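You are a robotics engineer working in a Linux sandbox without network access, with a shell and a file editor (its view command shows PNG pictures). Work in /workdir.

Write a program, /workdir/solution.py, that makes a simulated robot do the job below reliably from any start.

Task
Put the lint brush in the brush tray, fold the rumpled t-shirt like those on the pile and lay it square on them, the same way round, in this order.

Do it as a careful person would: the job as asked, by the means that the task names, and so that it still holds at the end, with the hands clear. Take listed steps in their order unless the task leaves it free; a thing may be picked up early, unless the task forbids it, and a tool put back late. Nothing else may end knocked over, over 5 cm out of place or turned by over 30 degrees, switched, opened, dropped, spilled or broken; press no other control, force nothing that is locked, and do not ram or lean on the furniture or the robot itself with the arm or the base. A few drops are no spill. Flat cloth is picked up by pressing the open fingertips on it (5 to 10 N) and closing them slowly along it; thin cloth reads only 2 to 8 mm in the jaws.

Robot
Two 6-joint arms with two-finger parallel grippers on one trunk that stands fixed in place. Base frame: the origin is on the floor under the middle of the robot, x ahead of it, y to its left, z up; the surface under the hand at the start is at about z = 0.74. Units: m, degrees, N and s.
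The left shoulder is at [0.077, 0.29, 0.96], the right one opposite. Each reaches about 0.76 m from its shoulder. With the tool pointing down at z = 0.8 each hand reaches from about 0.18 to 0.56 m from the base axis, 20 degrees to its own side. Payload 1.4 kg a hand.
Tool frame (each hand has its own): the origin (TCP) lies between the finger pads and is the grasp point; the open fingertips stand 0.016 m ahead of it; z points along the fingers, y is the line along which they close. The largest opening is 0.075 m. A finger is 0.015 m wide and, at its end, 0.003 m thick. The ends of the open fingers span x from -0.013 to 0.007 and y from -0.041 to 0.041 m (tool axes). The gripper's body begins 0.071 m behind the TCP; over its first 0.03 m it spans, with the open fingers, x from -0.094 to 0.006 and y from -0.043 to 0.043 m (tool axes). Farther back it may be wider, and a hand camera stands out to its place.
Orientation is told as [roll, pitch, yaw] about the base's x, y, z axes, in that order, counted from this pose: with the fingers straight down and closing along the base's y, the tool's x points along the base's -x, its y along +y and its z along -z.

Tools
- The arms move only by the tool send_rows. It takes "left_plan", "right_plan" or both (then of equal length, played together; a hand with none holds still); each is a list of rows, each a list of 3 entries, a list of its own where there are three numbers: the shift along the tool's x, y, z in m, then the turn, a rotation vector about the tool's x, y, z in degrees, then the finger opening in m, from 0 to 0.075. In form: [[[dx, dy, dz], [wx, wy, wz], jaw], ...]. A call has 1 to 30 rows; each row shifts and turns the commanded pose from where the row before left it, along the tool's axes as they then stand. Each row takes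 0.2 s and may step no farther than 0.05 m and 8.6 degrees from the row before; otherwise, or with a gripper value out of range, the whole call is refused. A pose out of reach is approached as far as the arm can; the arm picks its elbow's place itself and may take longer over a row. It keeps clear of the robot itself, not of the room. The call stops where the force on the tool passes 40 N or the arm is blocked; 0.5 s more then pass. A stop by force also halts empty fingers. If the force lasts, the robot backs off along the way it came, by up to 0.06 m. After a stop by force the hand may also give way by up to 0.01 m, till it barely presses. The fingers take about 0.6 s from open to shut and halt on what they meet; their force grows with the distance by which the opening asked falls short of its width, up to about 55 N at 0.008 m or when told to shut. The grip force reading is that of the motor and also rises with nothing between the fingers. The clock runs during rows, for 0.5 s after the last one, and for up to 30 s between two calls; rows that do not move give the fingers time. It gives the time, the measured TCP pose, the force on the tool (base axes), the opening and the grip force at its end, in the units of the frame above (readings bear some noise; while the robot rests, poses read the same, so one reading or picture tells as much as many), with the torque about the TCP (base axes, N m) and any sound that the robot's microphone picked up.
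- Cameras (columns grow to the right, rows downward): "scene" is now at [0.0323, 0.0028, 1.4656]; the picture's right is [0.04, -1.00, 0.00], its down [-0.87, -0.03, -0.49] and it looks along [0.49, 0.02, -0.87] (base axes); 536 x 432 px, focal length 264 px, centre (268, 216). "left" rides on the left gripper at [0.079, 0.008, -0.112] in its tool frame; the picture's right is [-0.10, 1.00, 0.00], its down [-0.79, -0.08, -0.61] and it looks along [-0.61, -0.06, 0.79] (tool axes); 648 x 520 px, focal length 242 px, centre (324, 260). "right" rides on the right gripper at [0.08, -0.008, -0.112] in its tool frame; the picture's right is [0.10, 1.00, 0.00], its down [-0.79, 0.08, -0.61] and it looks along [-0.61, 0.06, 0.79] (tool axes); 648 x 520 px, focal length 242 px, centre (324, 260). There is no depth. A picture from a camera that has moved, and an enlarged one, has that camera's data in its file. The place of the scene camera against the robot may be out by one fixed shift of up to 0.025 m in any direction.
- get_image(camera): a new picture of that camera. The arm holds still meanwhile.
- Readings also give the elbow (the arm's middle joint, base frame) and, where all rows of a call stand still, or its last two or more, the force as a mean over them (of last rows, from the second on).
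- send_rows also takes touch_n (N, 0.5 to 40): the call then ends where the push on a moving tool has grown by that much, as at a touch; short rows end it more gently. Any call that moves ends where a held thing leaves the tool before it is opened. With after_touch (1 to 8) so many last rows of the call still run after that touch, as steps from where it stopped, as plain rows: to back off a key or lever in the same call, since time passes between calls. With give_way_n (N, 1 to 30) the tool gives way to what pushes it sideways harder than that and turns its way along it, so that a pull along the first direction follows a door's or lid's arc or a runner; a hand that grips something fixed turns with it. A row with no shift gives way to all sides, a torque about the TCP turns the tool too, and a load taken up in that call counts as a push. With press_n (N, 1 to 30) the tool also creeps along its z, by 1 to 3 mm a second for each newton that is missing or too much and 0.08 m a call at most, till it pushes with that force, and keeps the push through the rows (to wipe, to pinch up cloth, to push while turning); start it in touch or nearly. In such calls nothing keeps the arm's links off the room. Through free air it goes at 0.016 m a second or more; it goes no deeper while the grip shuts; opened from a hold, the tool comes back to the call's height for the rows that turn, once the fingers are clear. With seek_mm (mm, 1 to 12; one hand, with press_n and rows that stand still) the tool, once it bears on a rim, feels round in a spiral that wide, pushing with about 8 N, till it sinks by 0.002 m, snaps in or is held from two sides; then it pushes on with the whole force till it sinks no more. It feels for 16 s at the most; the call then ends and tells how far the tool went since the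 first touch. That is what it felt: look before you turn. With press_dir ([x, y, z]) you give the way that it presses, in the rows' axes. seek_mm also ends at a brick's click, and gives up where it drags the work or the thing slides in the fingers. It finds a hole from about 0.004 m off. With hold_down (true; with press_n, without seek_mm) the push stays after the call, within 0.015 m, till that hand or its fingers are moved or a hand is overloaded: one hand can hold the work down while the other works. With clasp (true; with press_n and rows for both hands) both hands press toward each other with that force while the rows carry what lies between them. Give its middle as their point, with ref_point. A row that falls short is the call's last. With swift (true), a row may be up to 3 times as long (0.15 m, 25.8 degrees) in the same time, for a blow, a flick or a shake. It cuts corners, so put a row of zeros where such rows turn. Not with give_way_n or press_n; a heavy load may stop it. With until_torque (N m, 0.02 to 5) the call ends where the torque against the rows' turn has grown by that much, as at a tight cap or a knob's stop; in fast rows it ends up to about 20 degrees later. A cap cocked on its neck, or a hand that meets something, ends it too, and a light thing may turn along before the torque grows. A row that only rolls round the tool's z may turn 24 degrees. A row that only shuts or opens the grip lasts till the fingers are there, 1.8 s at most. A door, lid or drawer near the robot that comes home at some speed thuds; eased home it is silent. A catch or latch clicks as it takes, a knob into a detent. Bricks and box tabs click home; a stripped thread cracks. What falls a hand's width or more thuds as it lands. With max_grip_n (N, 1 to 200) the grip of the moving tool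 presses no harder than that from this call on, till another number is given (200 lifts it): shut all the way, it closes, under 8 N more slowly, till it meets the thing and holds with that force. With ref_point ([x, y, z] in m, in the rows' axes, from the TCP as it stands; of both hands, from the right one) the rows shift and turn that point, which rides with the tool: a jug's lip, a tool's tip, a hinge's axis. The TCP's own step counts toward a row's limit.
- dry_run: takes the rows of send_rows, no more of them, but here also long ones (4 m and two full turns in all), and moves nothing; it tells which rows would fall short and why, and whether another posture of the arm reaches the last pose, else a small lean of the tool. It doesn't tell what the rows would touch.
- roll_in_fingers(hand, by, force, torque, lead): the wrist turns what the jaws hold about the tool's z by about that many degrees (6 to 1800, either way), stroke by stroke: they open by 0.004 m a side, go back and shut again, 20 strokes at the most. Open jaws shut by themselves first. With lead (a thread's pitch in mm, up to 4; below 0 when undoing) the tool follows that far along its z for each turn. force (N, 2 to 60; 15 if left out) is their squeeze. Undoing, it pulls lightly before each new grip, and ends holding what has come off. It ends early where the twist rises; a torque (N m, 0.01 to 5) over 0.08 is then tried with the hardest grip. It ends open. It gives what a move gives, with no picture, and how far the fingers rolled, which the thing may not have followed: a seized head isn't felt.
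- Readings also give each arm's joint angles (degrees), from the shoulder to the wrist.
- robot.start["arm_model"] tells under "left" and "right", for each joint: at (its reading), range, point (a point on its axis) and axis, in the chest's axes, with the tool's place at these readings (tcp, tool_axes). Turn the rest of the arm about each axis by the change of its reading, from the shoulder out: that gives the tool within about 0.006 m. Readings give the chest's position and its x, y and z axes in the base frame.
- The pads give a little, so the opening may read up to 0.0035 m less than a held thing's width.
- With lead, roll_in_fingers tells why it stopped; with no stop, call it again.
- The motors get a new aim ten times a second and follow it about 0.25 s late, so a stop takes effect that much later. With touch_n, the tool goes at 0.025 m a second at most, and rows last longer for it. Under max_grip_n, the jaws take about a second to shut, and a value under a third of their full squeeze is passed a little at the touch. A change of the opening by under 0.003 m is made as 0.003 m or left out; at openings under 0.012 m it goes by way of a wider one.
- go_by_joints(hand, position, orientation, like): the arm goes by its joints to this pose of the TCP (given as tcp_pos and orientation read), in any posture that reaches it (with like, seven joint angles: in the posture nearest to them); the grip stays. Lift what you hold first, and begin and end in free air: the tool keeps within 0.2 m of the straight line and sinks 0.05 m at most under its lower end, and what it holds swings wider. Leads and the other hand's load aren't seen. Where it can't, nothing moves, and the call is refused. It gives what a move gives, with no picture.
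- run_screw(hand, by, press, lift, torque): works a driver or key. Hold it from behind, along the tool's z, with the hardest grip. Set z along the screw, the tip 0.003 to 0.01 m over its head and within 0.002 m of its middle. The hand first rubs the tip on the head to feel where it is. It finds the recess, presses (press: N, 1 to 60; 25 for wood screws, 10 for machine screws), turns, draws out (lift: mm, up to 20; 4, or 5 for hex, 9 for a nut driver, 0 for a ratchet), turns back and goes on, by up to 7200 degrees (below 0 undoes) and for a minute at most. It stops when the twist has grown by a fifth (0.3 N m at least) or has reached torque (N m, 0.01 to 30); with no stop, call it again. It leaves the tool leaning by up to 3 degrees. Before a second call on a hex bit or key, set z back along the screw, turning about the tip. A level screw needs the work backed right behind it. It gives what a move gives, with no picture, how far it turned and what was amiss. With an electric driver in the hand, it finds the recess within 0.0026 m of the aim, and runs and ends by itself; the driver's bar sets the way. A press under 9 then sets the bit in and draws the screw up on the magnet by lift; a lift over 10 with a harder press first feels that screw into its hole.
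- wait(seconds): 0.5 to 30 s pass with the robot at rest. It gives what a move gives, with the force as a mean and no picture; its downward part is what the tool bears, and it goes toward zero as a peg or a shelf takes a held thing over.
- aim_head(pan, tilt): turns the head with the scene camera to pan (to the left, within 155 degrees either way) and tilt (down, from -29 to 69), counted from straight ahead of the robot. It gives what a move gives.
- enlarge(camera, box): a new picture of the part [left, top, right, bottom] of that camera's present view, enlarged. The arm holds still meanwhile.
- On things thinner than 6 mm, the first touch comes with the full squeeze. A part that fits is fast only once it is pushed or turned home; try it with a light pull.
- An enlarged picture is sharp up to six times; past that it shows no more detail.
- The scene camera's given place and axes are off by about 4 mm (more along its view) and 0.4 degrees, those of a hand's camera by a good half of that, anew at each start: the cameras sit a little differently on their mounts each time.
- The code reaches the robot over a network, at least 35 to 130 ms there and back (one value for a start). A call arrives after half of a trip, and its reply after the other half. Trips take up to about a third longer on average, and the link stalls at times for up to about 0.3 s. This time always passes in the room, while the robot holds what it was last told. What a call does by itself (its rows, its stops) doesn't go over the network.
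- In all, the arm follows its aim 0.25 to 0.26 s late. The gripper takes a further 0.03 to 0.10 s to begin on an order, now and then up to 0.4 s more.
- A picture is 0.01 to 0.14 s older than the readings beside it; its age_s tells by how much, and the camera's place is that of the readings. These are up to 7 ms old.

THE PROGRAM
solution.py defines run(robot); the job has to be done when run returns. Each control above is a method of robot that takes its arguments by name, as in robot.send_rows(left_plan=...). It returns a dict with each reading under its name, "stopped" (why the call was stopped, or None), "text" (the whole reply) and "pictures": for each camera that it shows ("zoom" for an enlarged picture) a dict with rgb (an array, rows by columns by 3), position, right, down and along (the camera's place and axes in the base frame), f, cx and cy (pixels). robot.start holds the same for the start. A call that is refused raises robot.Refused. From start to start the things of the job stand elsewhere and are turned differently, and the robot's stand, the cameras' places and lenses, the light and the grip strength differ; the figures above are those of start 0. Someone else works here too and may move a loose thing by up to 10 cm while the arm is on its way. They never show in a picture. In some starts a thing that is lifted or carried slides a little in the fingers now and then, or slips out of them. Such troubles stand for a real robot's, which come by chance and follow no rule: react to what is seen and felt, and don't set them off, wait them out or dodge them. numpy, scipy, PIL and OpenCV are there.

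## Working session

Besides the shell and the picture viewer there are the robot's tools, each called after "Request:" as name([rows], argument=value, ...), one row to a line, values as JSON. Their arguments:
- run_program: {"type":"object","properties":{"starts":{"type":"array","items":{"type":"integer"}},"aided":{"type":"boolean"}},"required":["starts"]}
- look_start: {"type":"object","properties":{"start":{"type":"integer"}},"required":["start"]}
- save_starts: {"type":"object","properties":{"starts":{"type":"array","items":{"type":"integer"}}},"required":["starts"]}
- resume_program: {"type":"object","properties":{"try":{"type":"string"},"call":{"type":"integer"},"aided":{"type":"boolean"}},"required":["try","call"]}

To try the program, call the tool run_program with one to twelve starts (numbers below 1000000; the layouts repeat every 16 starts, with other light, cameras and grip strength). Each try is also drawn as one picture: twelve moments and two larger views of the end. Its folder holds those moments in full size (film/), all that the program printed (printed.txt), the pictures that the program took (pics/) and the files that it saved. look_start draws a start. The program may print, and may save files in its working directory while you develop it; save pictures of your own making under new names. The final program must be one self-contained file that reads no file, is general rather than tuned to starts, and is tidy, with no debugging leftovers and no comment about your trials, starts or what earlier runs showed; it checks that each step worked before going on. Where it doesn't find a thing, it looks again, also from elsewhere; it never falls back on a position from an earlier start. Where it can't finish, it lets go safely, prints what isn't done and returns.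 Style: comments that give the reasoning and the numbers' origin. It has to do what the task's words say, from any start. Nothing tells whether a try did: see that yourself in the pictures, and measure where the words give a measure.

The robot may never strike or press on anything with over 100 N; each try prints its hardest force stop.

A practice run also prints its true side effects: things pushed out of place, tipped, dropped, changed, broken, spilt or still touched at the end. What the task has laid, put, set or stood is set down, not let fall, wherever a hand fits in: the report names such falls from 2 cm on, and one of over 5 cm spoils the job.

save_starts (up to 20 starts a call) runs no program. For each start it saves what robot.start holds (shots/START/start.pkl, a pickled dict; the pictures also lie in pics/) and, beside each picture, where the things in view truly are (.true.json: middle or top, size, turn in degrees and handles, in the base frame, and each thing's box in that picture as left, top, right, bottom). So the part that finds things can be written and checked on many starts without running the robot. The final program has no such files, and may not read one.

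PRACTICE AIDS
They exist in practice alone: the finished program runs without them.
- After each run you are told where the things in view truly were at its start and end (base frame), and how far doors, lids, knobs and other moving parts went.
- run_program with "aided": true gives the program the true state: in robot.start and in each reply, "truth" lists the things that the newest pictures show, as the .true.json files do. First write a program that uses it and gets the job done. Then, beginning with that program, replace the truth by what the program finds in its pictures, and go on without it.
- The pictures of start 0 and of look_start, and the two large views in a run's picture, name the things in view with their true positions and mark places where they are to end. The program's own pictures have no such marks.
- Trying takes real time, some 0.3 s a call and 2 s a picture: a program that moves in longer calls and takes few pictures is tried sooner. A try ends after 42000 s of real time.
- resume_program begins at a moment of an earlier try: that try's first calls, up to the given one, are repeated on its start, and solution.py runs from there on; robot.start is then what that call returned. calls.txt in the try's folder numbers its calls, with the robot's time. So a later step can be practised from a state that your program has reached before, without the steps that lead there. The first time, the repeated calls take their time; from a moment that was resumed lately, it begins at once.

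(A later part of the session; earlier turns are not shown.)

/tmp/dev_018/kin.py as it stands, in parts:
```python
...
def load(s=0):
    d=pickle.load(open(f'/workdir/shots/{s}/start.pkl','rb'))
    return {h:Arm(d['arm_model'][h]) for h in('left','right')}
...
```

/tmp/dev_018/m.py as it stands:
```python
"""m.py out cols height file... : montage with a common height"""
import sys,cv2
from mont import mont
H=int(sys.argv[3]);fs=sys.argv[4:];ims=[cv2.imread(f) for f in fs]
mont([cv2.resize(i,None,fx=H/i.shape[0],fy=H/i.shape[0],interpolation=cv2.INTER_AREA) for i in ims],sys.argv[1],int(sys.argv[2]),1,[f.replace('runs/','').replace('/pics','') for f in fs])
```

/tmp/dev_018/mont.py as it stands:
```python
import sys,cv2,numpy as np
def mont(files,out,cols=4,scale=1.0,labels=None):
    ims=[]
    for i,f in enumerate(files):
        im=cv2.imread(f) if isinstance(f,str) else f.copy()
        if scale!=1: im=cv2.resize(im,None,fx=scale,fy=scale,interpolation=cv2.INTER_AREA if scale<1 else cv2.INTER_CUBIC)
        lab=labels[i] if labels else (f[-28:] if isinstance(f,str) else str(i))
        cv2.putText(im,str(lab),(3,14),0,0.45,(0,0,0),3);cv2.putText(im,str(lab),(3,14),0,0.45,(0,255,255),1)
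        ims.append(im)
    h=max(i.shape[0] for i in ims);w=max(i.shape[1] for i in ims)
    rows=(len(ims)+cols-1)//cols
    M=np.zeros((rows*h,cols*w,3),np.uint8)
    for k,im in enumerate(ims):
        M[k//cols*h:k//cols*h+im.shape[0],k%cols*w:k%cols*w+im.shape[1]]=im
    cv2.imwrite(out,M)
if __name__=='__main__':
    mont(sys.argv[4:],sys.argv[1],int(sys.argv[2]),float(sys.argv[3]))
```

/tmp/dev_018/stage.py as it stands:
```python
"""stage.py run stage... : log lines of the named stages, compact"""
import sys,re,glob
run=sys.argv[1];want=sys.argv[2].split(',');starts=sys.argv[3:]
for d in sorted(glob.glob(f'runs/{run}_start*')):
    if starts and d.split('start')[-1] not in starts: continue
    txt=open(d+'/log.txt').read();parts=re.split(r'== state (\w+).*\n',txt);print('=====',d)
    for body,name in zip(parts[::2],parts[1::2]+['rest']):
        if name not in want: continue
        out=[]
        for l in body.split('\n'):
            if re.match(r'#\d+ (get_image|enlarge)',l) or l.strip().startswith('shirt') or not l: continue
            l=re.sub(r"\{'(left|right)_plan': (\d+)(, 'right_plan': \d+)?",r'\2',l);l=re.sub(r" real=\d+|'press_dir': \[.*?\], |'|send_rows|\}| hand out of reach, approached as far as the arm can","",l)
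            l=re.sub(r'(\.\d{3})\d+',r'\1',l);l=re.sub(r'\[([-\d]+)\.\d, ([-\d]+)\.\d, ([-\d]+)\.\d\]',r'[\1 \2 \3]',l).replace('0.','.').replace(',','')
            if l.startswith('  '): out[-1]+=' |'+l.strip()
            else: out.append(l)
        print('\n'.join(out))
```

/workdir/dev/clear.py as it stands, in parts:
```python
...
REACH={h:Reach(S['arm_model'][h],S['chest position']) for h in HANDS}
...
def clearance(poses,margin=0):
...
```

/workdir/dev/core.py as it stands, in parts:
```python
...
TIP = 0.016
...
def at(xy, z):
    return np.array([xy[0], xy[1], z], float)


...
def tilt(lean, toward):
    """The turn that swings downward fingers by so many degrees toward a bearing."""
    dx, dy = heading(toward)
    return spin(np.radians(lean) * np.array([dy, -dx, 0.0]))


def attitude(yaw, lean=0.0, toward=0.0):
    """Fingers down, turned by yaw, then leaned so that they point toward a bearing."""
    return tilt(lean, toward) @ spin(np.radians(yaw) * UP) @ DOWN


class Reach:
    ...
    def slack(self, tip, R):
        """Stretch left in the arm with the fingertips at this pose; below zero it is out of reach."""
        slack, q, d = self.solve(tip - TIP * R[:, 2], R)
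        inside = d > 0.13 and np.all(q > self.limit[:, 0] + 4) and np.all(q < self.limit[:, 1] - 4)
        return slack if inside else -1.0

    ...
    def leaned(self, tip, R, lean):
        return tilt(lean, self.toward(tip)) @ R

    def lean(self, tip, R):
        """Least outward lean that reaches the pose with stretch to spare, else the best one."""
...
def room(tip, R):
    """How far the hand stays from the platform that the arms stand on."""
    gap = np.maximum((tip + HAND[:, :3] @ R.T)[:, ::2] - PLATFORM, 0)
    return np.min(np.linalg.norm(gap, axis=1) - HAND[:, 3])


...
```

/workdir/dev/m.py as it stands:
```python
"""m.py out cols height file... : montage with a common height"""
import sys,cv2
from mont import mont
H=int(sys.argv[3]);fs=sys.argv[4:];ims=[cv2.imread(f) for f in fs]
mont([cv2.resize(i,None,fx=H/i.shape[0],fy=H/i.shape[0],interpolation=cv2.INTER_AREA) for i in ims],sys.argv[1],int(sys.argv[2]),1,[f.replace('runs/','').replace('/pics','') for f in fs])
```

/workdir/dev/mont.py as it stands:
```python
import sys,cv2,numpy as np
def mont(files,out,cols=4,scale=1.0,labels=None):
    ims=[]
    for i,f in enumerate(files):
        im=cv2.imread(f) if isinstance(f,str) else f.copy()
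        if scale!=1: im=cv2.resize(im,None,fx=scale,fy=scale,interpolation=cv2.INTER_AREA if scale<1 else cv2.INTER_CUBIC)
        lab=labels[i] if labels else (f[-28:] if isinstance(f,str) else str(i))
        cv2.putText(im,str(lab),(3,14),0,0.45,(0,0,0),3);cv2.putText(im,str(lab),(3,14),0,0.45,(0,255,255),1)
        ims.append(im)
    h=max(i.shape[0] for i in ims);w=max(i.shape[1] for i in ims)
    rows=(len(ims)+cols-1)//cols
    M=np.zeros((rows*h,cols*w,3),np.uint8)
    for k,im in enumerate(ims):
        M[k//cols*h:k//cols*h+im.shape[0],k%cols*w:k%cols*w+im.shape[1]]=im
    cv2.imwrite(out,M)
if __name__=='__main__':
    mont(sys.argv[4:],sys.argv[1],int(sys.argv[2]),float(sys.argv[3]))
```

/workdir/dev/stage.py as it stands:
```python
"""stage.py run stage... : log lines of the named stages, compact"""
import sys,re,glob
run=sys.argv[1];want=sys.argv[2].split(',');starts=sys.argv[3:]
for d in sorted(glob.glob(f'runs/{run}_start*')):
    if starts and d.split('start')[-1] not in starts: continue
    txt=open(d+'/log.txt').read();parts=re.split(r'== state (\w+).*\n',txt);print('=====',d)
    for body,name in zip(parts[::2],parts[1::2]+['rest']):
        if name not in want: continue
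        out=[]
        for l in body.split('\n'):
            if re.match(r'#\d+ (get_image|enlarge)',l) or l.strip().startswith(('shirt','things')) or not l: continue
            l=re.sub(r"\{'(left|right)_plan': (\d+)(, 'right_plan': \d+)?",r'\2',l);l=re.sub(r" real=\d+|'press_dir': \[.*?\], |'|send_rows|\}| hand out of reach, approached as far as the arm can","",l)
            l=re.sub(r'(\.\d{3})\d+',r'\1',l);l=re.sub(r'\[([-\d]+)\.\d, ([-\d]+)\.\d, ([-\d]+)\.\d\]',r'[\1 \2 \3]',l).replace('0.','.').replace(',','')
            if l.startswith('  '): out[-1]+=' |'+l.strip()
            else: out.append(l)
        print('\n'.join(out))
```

View /workdir/view/a.png

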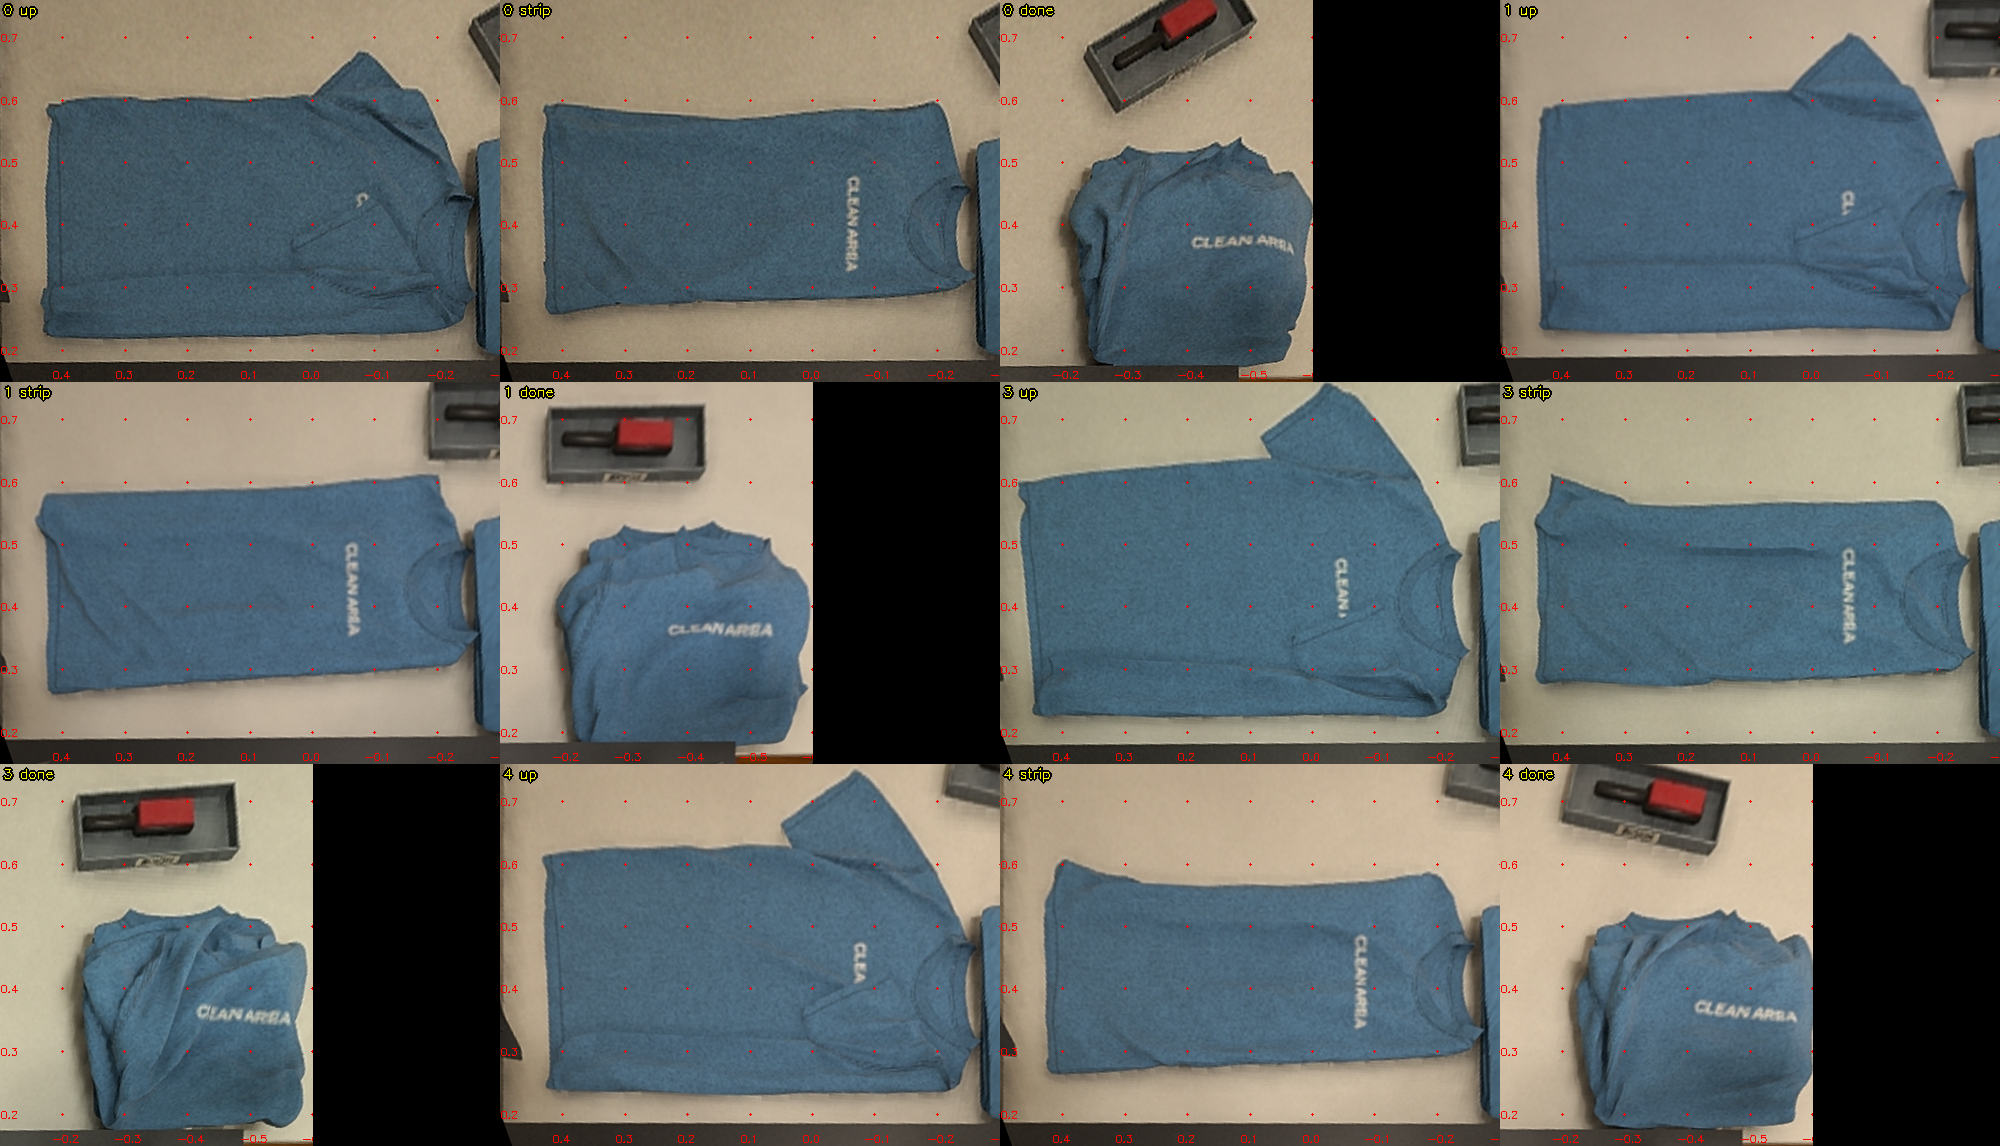

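View /workdir/view/b.png

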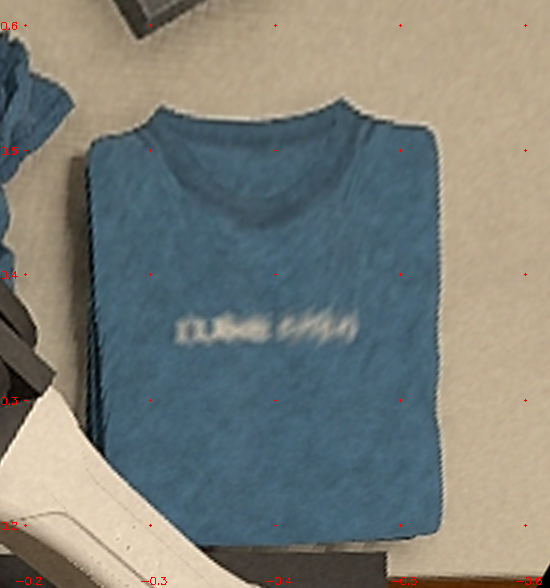

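```bash
cd /workdir; cat dev/sim.py dev/fake.py dev/clear.py; python3 dev/stage.py 031 strip,rest,done 0; python3 -c "
import pickle,numpy as np;s=pickle.load(open('shots/0/start.pkl','rb'));print(np.round(s['arm_model']['left']['range'],0).tolist())"
```

```text
import sys,os;sys.path.insert(0,'/workdir/dev')
import fake,cloth,dbg,shape,motion
from cloth import *
from top import loadpic
os.makedirs('/tmp/f_start0',exist_ok=True)
Z='/workdir/runs/016_start1/pics/030_zoom.png'
base=loadpic(Z)
def paint(poly):
    """the start picture with the shirt replaced by a polygon"""
    p=dict(base);im=p['rgb'].copy();q=dict(p,position=p['position']+[.004,.001,-.013])
    P=lambda pts:np.round(project(q,[(x,y,.745) for x,y in pts])).astype(np.int32)
    cv2.fillPoly(im,[P([(.19,.3),(.66,.3),(.66,-.18),(.63,-.25),(.19,-.25)])],[200,185,165]);cv2.fillPoly(im,[P([(x+.012,y) for x,y in poly])],[65,105,145]);p['rgb']=im;return p
DOWNP=[(.215,.435),(.6,.435),(.6,.05),(.66,.02),(.72,-.08),(.5,-.2),(.44,-.225),(.43,-.21),(.36,-.2),(.29,-.21),(.278,-.225),(.215,-.205)]
STRIP=[(.215,.435),(.5,.435),(.5,-.205),(.44,-.225),(.43,-.21),(.36,-.2),(.29,-.21),(.278,-.225),(.215,-.205)]
PLEAT=[(.23,.135),(.51,.135)]+STRIP[2:]
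PACK=[(.215,.135),(.5,.135)]+STRIP[2:]
class F(fake.Fake):
    cur=base
    def enlarge(s,**k): return {'pictures':{'zoom':s.cur}}
os.chdir('/tmp/f_start0');f=F([]);r=dbg.Spy(f);b=Body(r);b.face_table();b.park();b.view=loadpic('/workdir/runs/016_start1/pics/002_scene.png')
cloth.sight=lambda plan,near,pile,guess:(guess,0)
g0=Body.glance
def glance(self,hand,xy,z=.745,size=.12):
    p=g0(self,hand,xy,z,size);p.blue[:]=False;return p
Body.glance=glance
pile=Pile(b.look());print(pile.middle,pile.length,pile.width,pile.yaw)
def stage(n,fn,poly=None,**k):
    print('--',n,'from call',f.t)
    if poly: f.cur=paint(poly)
    return fn(b,pile,**k)
UP1=[(.215,.44),(.6,.435),(.59,.05),(.63,.04),(.69,-.06),(.5,-.19),(.44,-.225),(.43,-.21),(.36,-.2),(.29,-.21),(.278,-.225),(.215,-.205)]
if __name__=='__main__':
    stage('spread',spread);stage('turn',turn_over,UP1);stage('far',fold_far,DOWNP);s=stage('pleat',pleat,STRIP);stage('hem',fold_hem,PLEAT,strip=s);stage('stack',stack,PACK);print(f.now['clock'])
"""dry run of the solution against saved pictures: checks code paths and reach"""
import sys,pickle,glob,numpy as np,os
from top import loadpic
from core import *
from clear import clearance
class Fake:
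    Refused=RuntimeError
    def __init__(s,zooms):
        s.start=pickle.load(open('/workdir/shots/1/start.pkl','rb'));s.now=dict(s.start);s.now.pop('pictures');s.zooms=list(zooms);s.t=0
        s.reach={h:Reach(s.start['arm_model'][h],s.start['chest position']) for h in HANDS}
    def send_rows(s,**kw):
        r=dict(s.now);pose={h:(np.array(r[h+'_tcp_pos']),Rotation.from_euler('xyz',r[h+'_orientation'],degrees=True).as_matrix()@DOWN) for h in HANDS}
        n=max(len(v) for k,v in kw.items() if k.endswith('_plan'));worst=(1,'');bad=None
        for i in range(n):
            for h in HANDS:
                if h+'_plan' not in kw: continue
                d,w,j=kw[h+'_plan'][i];p,R=pose[h];k=3 if kw.get('swift') else 1
                assert np.linalg.norm(d)<=.05*k and np.linalg.norm(w)<=8.6*k,(d,w)
                p=p+R@d;R=R@spin(np.radians(w));pose[h]=p,R
                sl,q,dd=s.reach[h].solve(p,R)
                if sl<.001 or dd<.1 or (np.abs(q-[0,90,0])>[87,87,117]).any(): bad=(h,i,np.round(p,3),round(sl,3),np.round(q),round(dd,2))
                r[h+'_tcp_pos']=list(np.round(p,5));r[h+'_orientation']=list(Rotation.from_matrix(R@DOWN).as_euler('xyz',degrees=True));r[h+'_width']=max(j,.004)
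            c=clearance(pose,.035)
            if c[0]<worst[0]: worst=(round(c[0],3),c[1],i,[np.round(pose[h][0],2).tolist() for h in HANDS])
        if bad: print('UNREACH call',s.t,*bad)
        if worst[0]<.015: print('CLOSE call',s.t,*worst)
        s.t+=1;r['clock']=round(r['clock']+.2*n+.6,1);s.now=r;return r
    def aim_head(s,**k): return s.now
    def get_image(s,camera): return {'pictures':{camera:loadpic('/workdir/runs/007_start1/pics/003_scene.png') if camera=='scene' else s.start['pictures'][camera]}}
    def enlarge(s,**k): return {'pictures':{'zoom':loadpic(s.zooms.pop(0) if len(s.zooms)>1 else s.zooms[0])}}
if __name__=='__main__':
    os.makedirs('/tmp/f_start0',exist_ok=True);zs=[os.path.abspath(z) for z in sys.argv[1:]];os.chdir('/tmp/f_start0')
    import runpy
    runpy.run_path('/workdir/solution.py')['run'](Fake(zs))
"""capsule model of the arms: clearance between them, to the wall, platform and table"""
import pickle,numpy as np
from core import *
S=pickle.load(open('/workdir/shots/1/start.pkl','rb'))
REACH={h:Reach(S['arm_model'][h],S['chest position']) for h in HANDS}
def parts(h,tcp,R):
    r=REACH[h];wrist=tcp-R@r.tool;out=at(unit(wrist[:2]-r.base),0);z=R[:,2];u=unit([z@out,z[2]])
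    v=np.array([np.linalg.norm(wrist[:2]-r.base),wrist[2]])-r.neck*u-r.shoulder;d=np.linalg.norm(v)
    a=np.arccos(np.clip((d*d+r.upper**2-r.fore**2)/(2*d*r.upper),-1,1));e=r.shoulder+r.upper*heading(bearing(v)+np.degrees(a))
    P=lambda q:at(r.base,q[1])+out*q[0]
    T=lambda *q:tcp+R@np.array(q)
    segs={'base':(at(r.base,.89),P(r.shoulder),.05),'upper':(P(r.shoulder),P(e),.045),'fore':(P(e),P(r.shoulder+v),.045),'neck':(P(r.shoulder+v),wrist,.04),
          'hand':(wrist,T(-.044,0,-.105),.036),'rail':(T(-.044,-.025,-.09),T(-.044,.025,-.09),.03),'rail2':(T(-.075,0,-.086),T(-.01,0,-.086),.02),'cam':(T(-.02,0,-.125),T(.08,0,-.115),.018),'finger':(T(-.04,0,-.07),T(0,0,.006),.01)}
    s=np.linspace(0,1,9)[:,None]
    return {k:(a+(b-a)*s,rad) for k,(a,b,rad) in segs.items()}
def clearance(poses,margin=0):
    P={h:parts(h,*poses[h]) for h in HANDS};out=[]
    for k,(a,ra) in P['left'].items():
        for m,(b,rb) in P['right'].items(): out.append((np.linalg.norm(a[:,None]-b,axis=2).min()-ra-rb-margin-(.02 if margin and 'upper' in (k,m) else 0),f'L{k}-R{m}'))
    for h in HANDS:
        out.append((room(poses[h][0]+TIP*poses[h][1][:,2],poses[h][1])+.008,h+' platform'))
        for k,(a,r) in P[h].items():
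            out.append((.495-a[:,1].max()-r+.015,f'{h} {k}-wall'))
            if k!='finger':
                top=np.where((a[:,1]<-.24)&(a[:,0]<.56),.78,.74);out.append(((a[:,2]-top).min()-r+.015,f'{h} {k}-table'))
            if k not in('base','upper'): out.append((np.linalg.norm(a[:,:2]-[0,0],axis=1).min()-r-.04,f'{h} {k}-post'))
    return min(out)
===== runs/031_start0
far [.217 .141] 9.5 collar [np.float64(.058) np.float64(.22)] corner [.588 .438] tip [ .718 -.072] [ .688 -.106]
#117  23 t=202.0 |l [.566 .425 .826] [0 -14 5] F [-15 -4 -0] w .045 g .1 |r [.671 -.111 .812] [-1 -40 23] F [-15 -3 0] w .039 g .0
sight left [.572 .43 ] [ .006 -.005] .014
sight right [ .688 -.1  ] [-.006 -.007] .013
#120  2 t=203.3 |l [.571 .427 .779] [0 -15 5] F [0 -0 2] w .045 g .0 |r [.657 -.114 .764] [-1 -40 23] F [-2 -0 -1] w .039 g .1
#121  1 t=204.0 |l [.566 .424 .770] [0 -14 5] F [7 1 0] w .045 g .1 |r [.655 -.116 .765] [-0 -40 23] F [9 2 -3] w .039 g .1
#122  1 t=204.8 |l [.565 .423 .770] [0 -14 5] F [-3 -1 -0] w .045 g .1 |r [.654 -.116 .769] [-0 -39 23] F [2 0 -2] w .039 g .0
#123  2 t=205.7 |l [.572 .424 .761] [0 -15 4] F [-3 0 3] w .045 g .0 |r [.663 -.115 .773] [-1 -42 23] F [-3 -1 1] w .039 g .1
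#124  10 press_n: 6 max_grip_n: 35 t=212.5 |l [.575 .421 .759] [-0 -16 5] F [-0 0 10] w .002 g 34.2 |r [.693 -.103 .754] [-1 -47 24] F [-9 -2 8] w .003 g 32.6
#125  2 t=213.4 |l [.553 .416 .776] [-1 -12 5] F [0 -0 -4] w .002 g 34.2 |r [.667 -.111 .761] [-0 -40 23] F [15 4 -4] w .003 g 32.0
#126  1 t=214.3 |r [.667 -.111 .792] [-0 -39 23] F [-7 -2 -2] w .003 g 32.2
#127  23 t=219.5 |l [.444 .421 .795] [-0 12 0] F [-0 -1 2] w .002 g 33.7 |r [.319 -.108 .795] [-0 13 0] F [1 -0 1] w .002 g 31.6
#128  8 t=221.8 |l [.432 .420 .873] [0 12 0] F [-0 -0 -3] w .025 g .0 |r [.308 -.110 .876] [-2 16 -0] F [0 1 -2] w .024 g .1
#129  12 t=224.8 |l [.201 .334 1.035] [0 -16 0] F [2 -3 1] w .075 g .0 |r [.181 -.481 1.023] [-1 -11 -49] F [2 -2 2] w .074 g .1
packet 93.3 .272 .365 [ .231 -.167] [ .468 -.228]
#165  16 t=297.7 |l [.248 -.161 .812] [6 -8 -82] F [-5 14 -0] w .055 g .0
sight left [ .245 -.166] [-.011 -.015] .018
#167  2 t=298.7 |l [.228 -.175 .780] [6 -8 -82] F [-0 6 2] w .055 g .1
#168  2 t=299.7 |l [.229 -.180 .764] [6 -8 -82] F [0 1 2] w .055 g .1
#169  10 press_n: 6 max_grip_n: 35 t=304.8 |l [.241 -.179 .762] [10 -8 -82] F [-2 8 10] w .005 g 32.1
#170  2 t=305.7 |l [.230 -.171 .785] [7 -5 -82] F [0 5 -2] w .005 g 3.9
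#171  5 t=307.3 |l [.229 -.169 .788] [-7 -39 -77] F [1 -7 -2] w .005 g 3.9
#172  16 t=311.1 |r [.466 -.211 .825] [4 -0 8] F [-7 -2 1] w .074 g .1
sight right [ .467 -.202] [-.014 -.009] .018
#174  2 t=312.1 |r [.458 -.211 .785] [5 -1 8] F [1 0 4] w .074 g .1
#175  1 t=312.8 |r [.456 -.211 .778] [5 -2 8] F [5 1 1] w .074 g .0
#176  1 t=313.6 |r [.451 -.212 .776] [5 -1 8] F [5 2 1] w .074 g .0
#177  2 t=314.6 |r [.452 -.210 .769] [6 -2 8] F [0 2 5] w .074 g .0
#178  10 press_n: 6 max_grip_n: 35 t=319.9 |r [.449 -.204 .759] [8 -1 8] F [-2 0 10] w .005 g 34.0
#179  2 t=32.9 |r [.437 -.212 .796] [6 1 8] F [-0 0 -3] w .005 g 32.4
carry {left: array([ .233 -.181]) right: array([ .452 -.211]) {left: array([ .453 -.279]) right: array([ .501 -.499]) .299
#180  12 t=324.1 |l [.237 -.088 1.137] [-40 -8 -7] F [2 -3 3] w .005 g 3.1 |r [.440 -.126 1.118] [15 -32 -3] F [2 1 0] w .005 g 31.4
#182  20 t=328.7 |l [.168 -.270 1.119] [-58 -3 -0] F [1 -2 -1] w .005 g 3.2 |r [.210 -.480 1.140] [15 -24 -87] F [1 -0 2] w .004 g 3.4
#185  23 t=334.0 |l [.451 -.266 .835] [-64 -10 5] F [-4 4 1] w .005 g 3.2 |r [.498 -.493 .845] [-0 -0 -83] F [5 -3 2] w .004 g 3.0
#188  10 t=337.1 |l [.429 -.197 .901] [-65 -10 5] F [6 -7 -3] w .030 g .1 |r [.537 -.491 .922] [17 -10 -85] F [-0 -0 -0] w .029 g .0
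#189  10 t=339.7 |l [.303 .001 1.009] [-0 -9 -44] F [1 0 -0] w .030 g .1
#190  11 t=342.6 |l [.198 .334 1.038] [0 -15 -0] F [2 -3 3] w .075 g .1 |r [.184 -.479 1.014] [-1 -11 -49] F [4 -1 3] w .074 g .1

[[-148.0, 173.0], [-88.0, 118.0], [0.0, 0.0], [2.0, 175.0], [-88.0, 88.0], [2.0, 178.0], [-118.0, 118.0]]
```

```bash
cd /workdir; P=runs/031_start0/pics; python3 dev/m.py view/a.png 3 480 $P/199_left.png $P/207_right.png $P/215_scene.png $P/217_scene.png $P/218_right.png $P/220_scene.png
```

```text
(no output)
```

View /workdir/view/a.png

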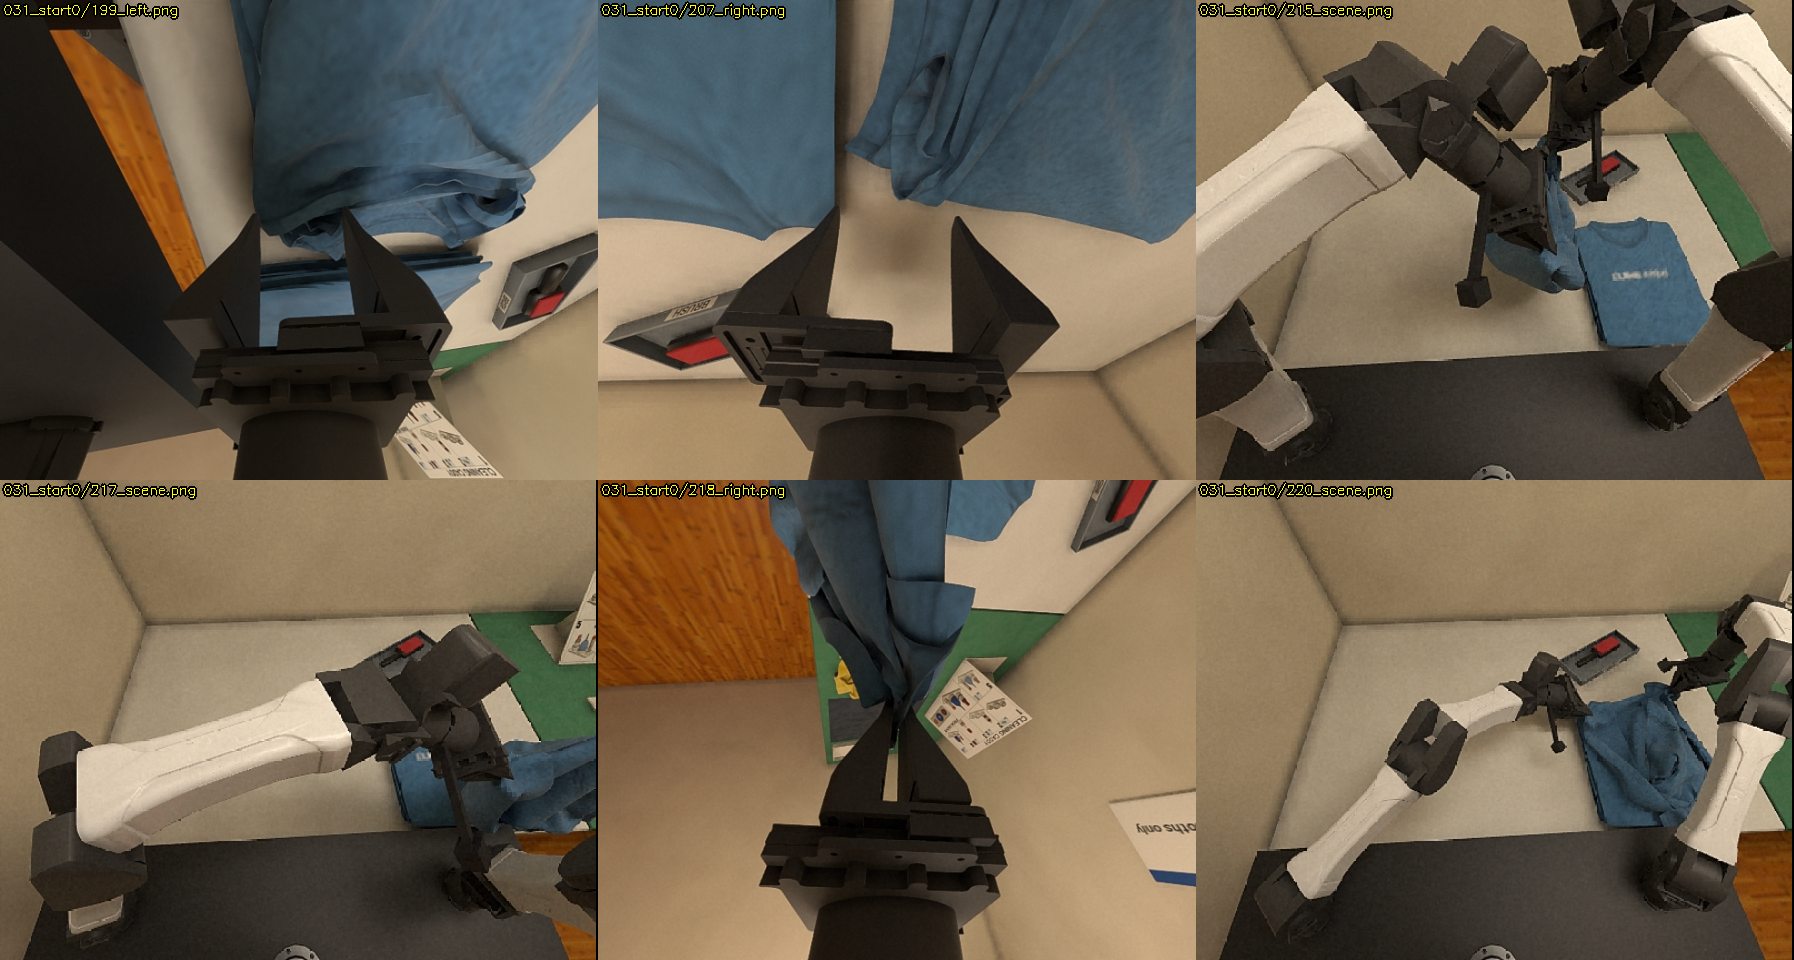

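```bash
cd /workdir; cat > /tmp/r1.py <<'E'
import sys;sys.path.insert(0,'/workdir/dev')
from clear import *
R_,L_=REACH['right'],REACH['left']
print('right far side: least lean toward +y for dip')
for xy in [(.49,0),(.49,.04),(.51,.04),(.51,.0),(.49,.08),(.47,.04)]:
    out=[]
    for dip in (0,5,10,15,20):
        ok=[l for l in range(0,61,2) if min(R_.slack(at(xy,z),tilt(dip,180)@attitude(90,l,90)) for z in(.74,.78))>.012]
        out.append(ok[0] if ok else None)
    print(xy,out)
print('left near side: room / slack')
for xy in [(.235,.04),(.25,.04),(.265,.04)]:
  for yaw in (-90,-70,55,65):
    out=[]
    for dip in (5,10,15,20):
        R=tilt(dip,0)@attitude(yaw);out.append((round(room(at(xy,.725),R),3),round(L_.slack(at(xy,.74),R),2)))
    print(xy,yaw,[tuple(map(float,o)) for o in out])
print('left at pile')
for x in (.44,.47,.5,.52):
  for yaw in (0,-20,-45,-135,-160,-180):
    out=[]
    for pitch in (0,15,30):
        ok=[l for l in range(0,81,2) if L_.slack(np.array([x,-.26,.79]),tilt(pitch,0)@tilt(l,-90)@attitude(yaw))>.012]
        out.append(ok[0] if ok else None)
    print(x,yaw,out)
E
python3 /tmp/r1.py
```

```text
right far side: least lean toward +y for dip
(0.49, 0) [14, 20, 28, 38, 44]
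(0.49, 0.04) [22, 28, 36, 42, 48]
(0.51, 0.04) [28, 36, 42, 50, 56]
(0.51, 0.0) [20, 28, 36, 46, 54]
(0.49, 0.08) [30, 36, 42, 48, 54]
(0.47, 0.04) [16, 22, 28, 36, 42]
left near side: room / slack
(0.235, 0.04) -90 [(0.013, 0.19), (0.007, 0.2), (0.001, 0.21), (-0.005, 0.22)]
(0.235, 0.04) -70 [(0.015, 0.19), (0.004, 0.2), (-0.008, 0.21), (-0.018, 0.22)]
(0.235, 0.04) 55 [(-0.005, 0.25), (-0.016, 0.26), (-0.026, 0.27), (-0.026, 0.29)]
(0.235, 0.04) 65 [(0.008, -1.0), (-0.003, -1.0), (-0.014, -1.0), (-0.025, -1.0)]
(0.25, 0.04) -90 [(0.028, 0.19), (0.022, 0.2), (0.016, 0.21), (0.01, 0.22)]
(0.25, 0.04) -70 [(0.03, 0.18), (0.019, 0.19), (0.007, 0.2), (-0.003, 0.21)]
(0.25, 0.04) 55 [(0.01, 0.24), (-0.001, 0.25), (-0.012, 0.27), (-0.022, 0.28)]
(0.25, 0.04) 65 [(0.023, 0.25), (0.012, -1.0), (0.001, -1.0), (-0.01, -1.0)]
(0.265, 0.04) -90 [(0.043, 0.18), (0.037, 0.19), (0.031, 0.2), (0.025, 0.21)]
(0.265, 0.04) -70 [(0.045, 0.17), (0.034, 0.19), (0.022, 0.2), (0.012, 0.21)]
(0.265, 0.04) 55 [(0.025, 0.23), (0.014, 0.24), (0.003, 0.26), (-0.007, 0.27)]
(0.265, 0.04) 65 [(0.038, 0.24), (0.027, 0.25), (0.016, -1.0), (0.005, -1.0)]
left at pile
0.44 0 [64, 48, 34]
0.44 -20 [64, 50, 36]
0.44 -45 [62, 50, 38]
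0.44 -135 [46, 38, 28]
0.44 -160 [42, 32, 24]
0.44 -180 [58, 80, None]
0.47 0 [None, 66, 44]
0.47 -20 [None, 64, 46]
0.47 -45 [78, 60, 46]
0.47 -135 [54, 42, 32]
0.47 -160 [48, 38, 28]
0.47 -180 [62, 80, None]
0.5 0 [None, None, None]
0.5 -20 [None, None, 62]
0.5 -45 [None, None, 56]
0.5 -135 [62, 50, 38]
0.5 -160 [56, 44, 66]
0.5 -180 [64, None, None]
0.52 0 [None, None, None]
0.52 -20 [None, None, None]
0.52 -45 [None, None, None]
0.52 -135 [70, 56, 44]
0.52 -160 [64, 50, 68]
0.52 -180 [66, None, None]
```

```bash
cd /workdir; cat > /tmp/r2.py <<'E'
import sys;sys.path.insert(0,'/workdir/dev')
from clear import *
import itertools
R_,L_=REACH['right'],REACH['left']
def fit(h,p,R):
    R=REACH[h].leaned(p,R,REACH[h].lean(p,R));return (p-TIP*R[:,2],R),REACH[h].slack(p,R)
for y,z in [(-.2,.78),(-.2,.9),(-.2,1.0),(-.2,1.1),(-.17,1.1),(-.14,1.15),(-.1,1.2)]:
    res=[]
    for ll,lt,lyaw,rl,rt,ryaw in itertools.product((30,50,70),(-90,-60,-120),(-45,-80),(0,25,50),(-90,90,0,180),(45,10)):
        pl,sl=fit('left',np.array([.245,y,z]),tilt(ll,lt)@attitude(lyaw));pr,sr=fit('right',np.array([.5,y,z]),tilt(rl,rt)@attitude(ryaw))
        if min(sl,sr)<.01: continue
        c=clearance({'left':pl,'right':pr},.035);res.append((round(c[0],3),c[1],ll,lt,lyaw,rl,rt,ryaw))
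    res.sort(reverse=True);print(y,z,len(res),sum(r[0]>.02 for r in res));[print('   ',*r) for r in res[:3]]
    [print('   *',*r) for r in res if r[2:] in((50,-90,-45,0,90,45),(50,-90,-45,25,-90,45),(70,-90,-45,25,-90,45))]
E
python3 /tmp/r2.py
```

```text
-0.2 0.78 432 99
    0.074 left cam-table 50 -120 -80 25 90 45
    0.065 Lrail-Rcam 50 -120 -80 25 90 10
    0.061 left platform 50 -120 -45 25 90 45
   * 0.013 left platform 70 -90 -45 25 -90 45
   * 0.013 left platform 50 -90 -45 25 -90 45
   * 0.013 left platform 50 -90 -45 0 90 45
-0.2 0.9 432 132
    0.075 right base-table 70 -120 -45 50 90 45
    0.075 right base-table 70 -120 -45 50 90 10
    0.075 right base-table 70 -120 -45 25 90 45
   * 0.026 Lrail-Rupper 50 -90 -45 0 90 45
   * 0.018 left platform 70 -90 -45 25 -90 45
   * 0.008 Lrail-Rupper 50 -90 -45 25 -90 45
-0.2 1.0 432 155
    0.056 Lfinger-Rupper 70 -120 -45 50 90 45
    0.056 Lfinger-Rupper 70 -120 -80 50 90 45
    0.056 Lfinger-Rupper 70 -120 -80 25 90 10
   * 0.036 Lrail-Rfore 70 -90 -45 25 -90 45
   * 0.026 Lrail-Rupper 50 -90 -45 0 90 45
   * -0.0 Lrail-Rfore 50 -90 -45 25 -90 45
-0.2 1.1 432 162
    0.055 Lfinger-Rupper 70 -120 -45 25 90 10
    0.055 Lfinger-Rupper 70 -120 -80 25 90 10
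    0.054 Lfinger-Rupper 50 -120 -45 25 90 10
   * 0.012 Lrail-Rfore 50 -90 -45 0 90 45
   * -0.002 Lrail-Rfore 70 -90 -45 25 -90 45
   * -0.031 Lrail-Rfore 50 -90 -45 25 -90 45
-0.17 1.1 432 220
    0.07 Lfinger-Rupper 70 -90 -45 50 180 10
    0.07 Lfinger-Rupper 70 -90 -80 50 180 10
    0.069 Lfinger-Rupper 70 -90 -45 25 90 45
   * 0.023 Lrail-Rfore 50 -90 -45 0 90 45
   * 0.011 Lrail-Rfore 70 -90 -45 25 -90 45
   * -0.022 Lrail-Rfore 50 -90 -45 25 -90 45
-0.14 1.15 432 286
    0.075 right base-table 70 -60 -45 50 180 45
    0.075 right base-table 70 -60 -45 50 180 10
    0.075 right base-table 70 -60 -45 50 90 45
   * 0.03 Lrail2-Rneck 50 -90 -45 0 90 45
   * -0.006 Lrail2-Rneck 70 -90 -45 25 -90 45
   * -0.02 Lrail2-Rfore 50 -90 -45 25 -90 45
-0.1 1.2 432 313
    0.075 right base-table 70 -60 -45 50 180 45
    0.075 right base-table 70 -60 -45 50 180 10
    0.075 right base-table 70 -60 -45 50 90 45
   * 0.038 Lrail2-Rneck 50 -90 -45 0 90 45
   * -0.019 Lrail2-Rneck 70 -90 -45 25 -90 45
   * -0.026 Lrail2-Rneck 50 -90 -45 25 -90 45
```

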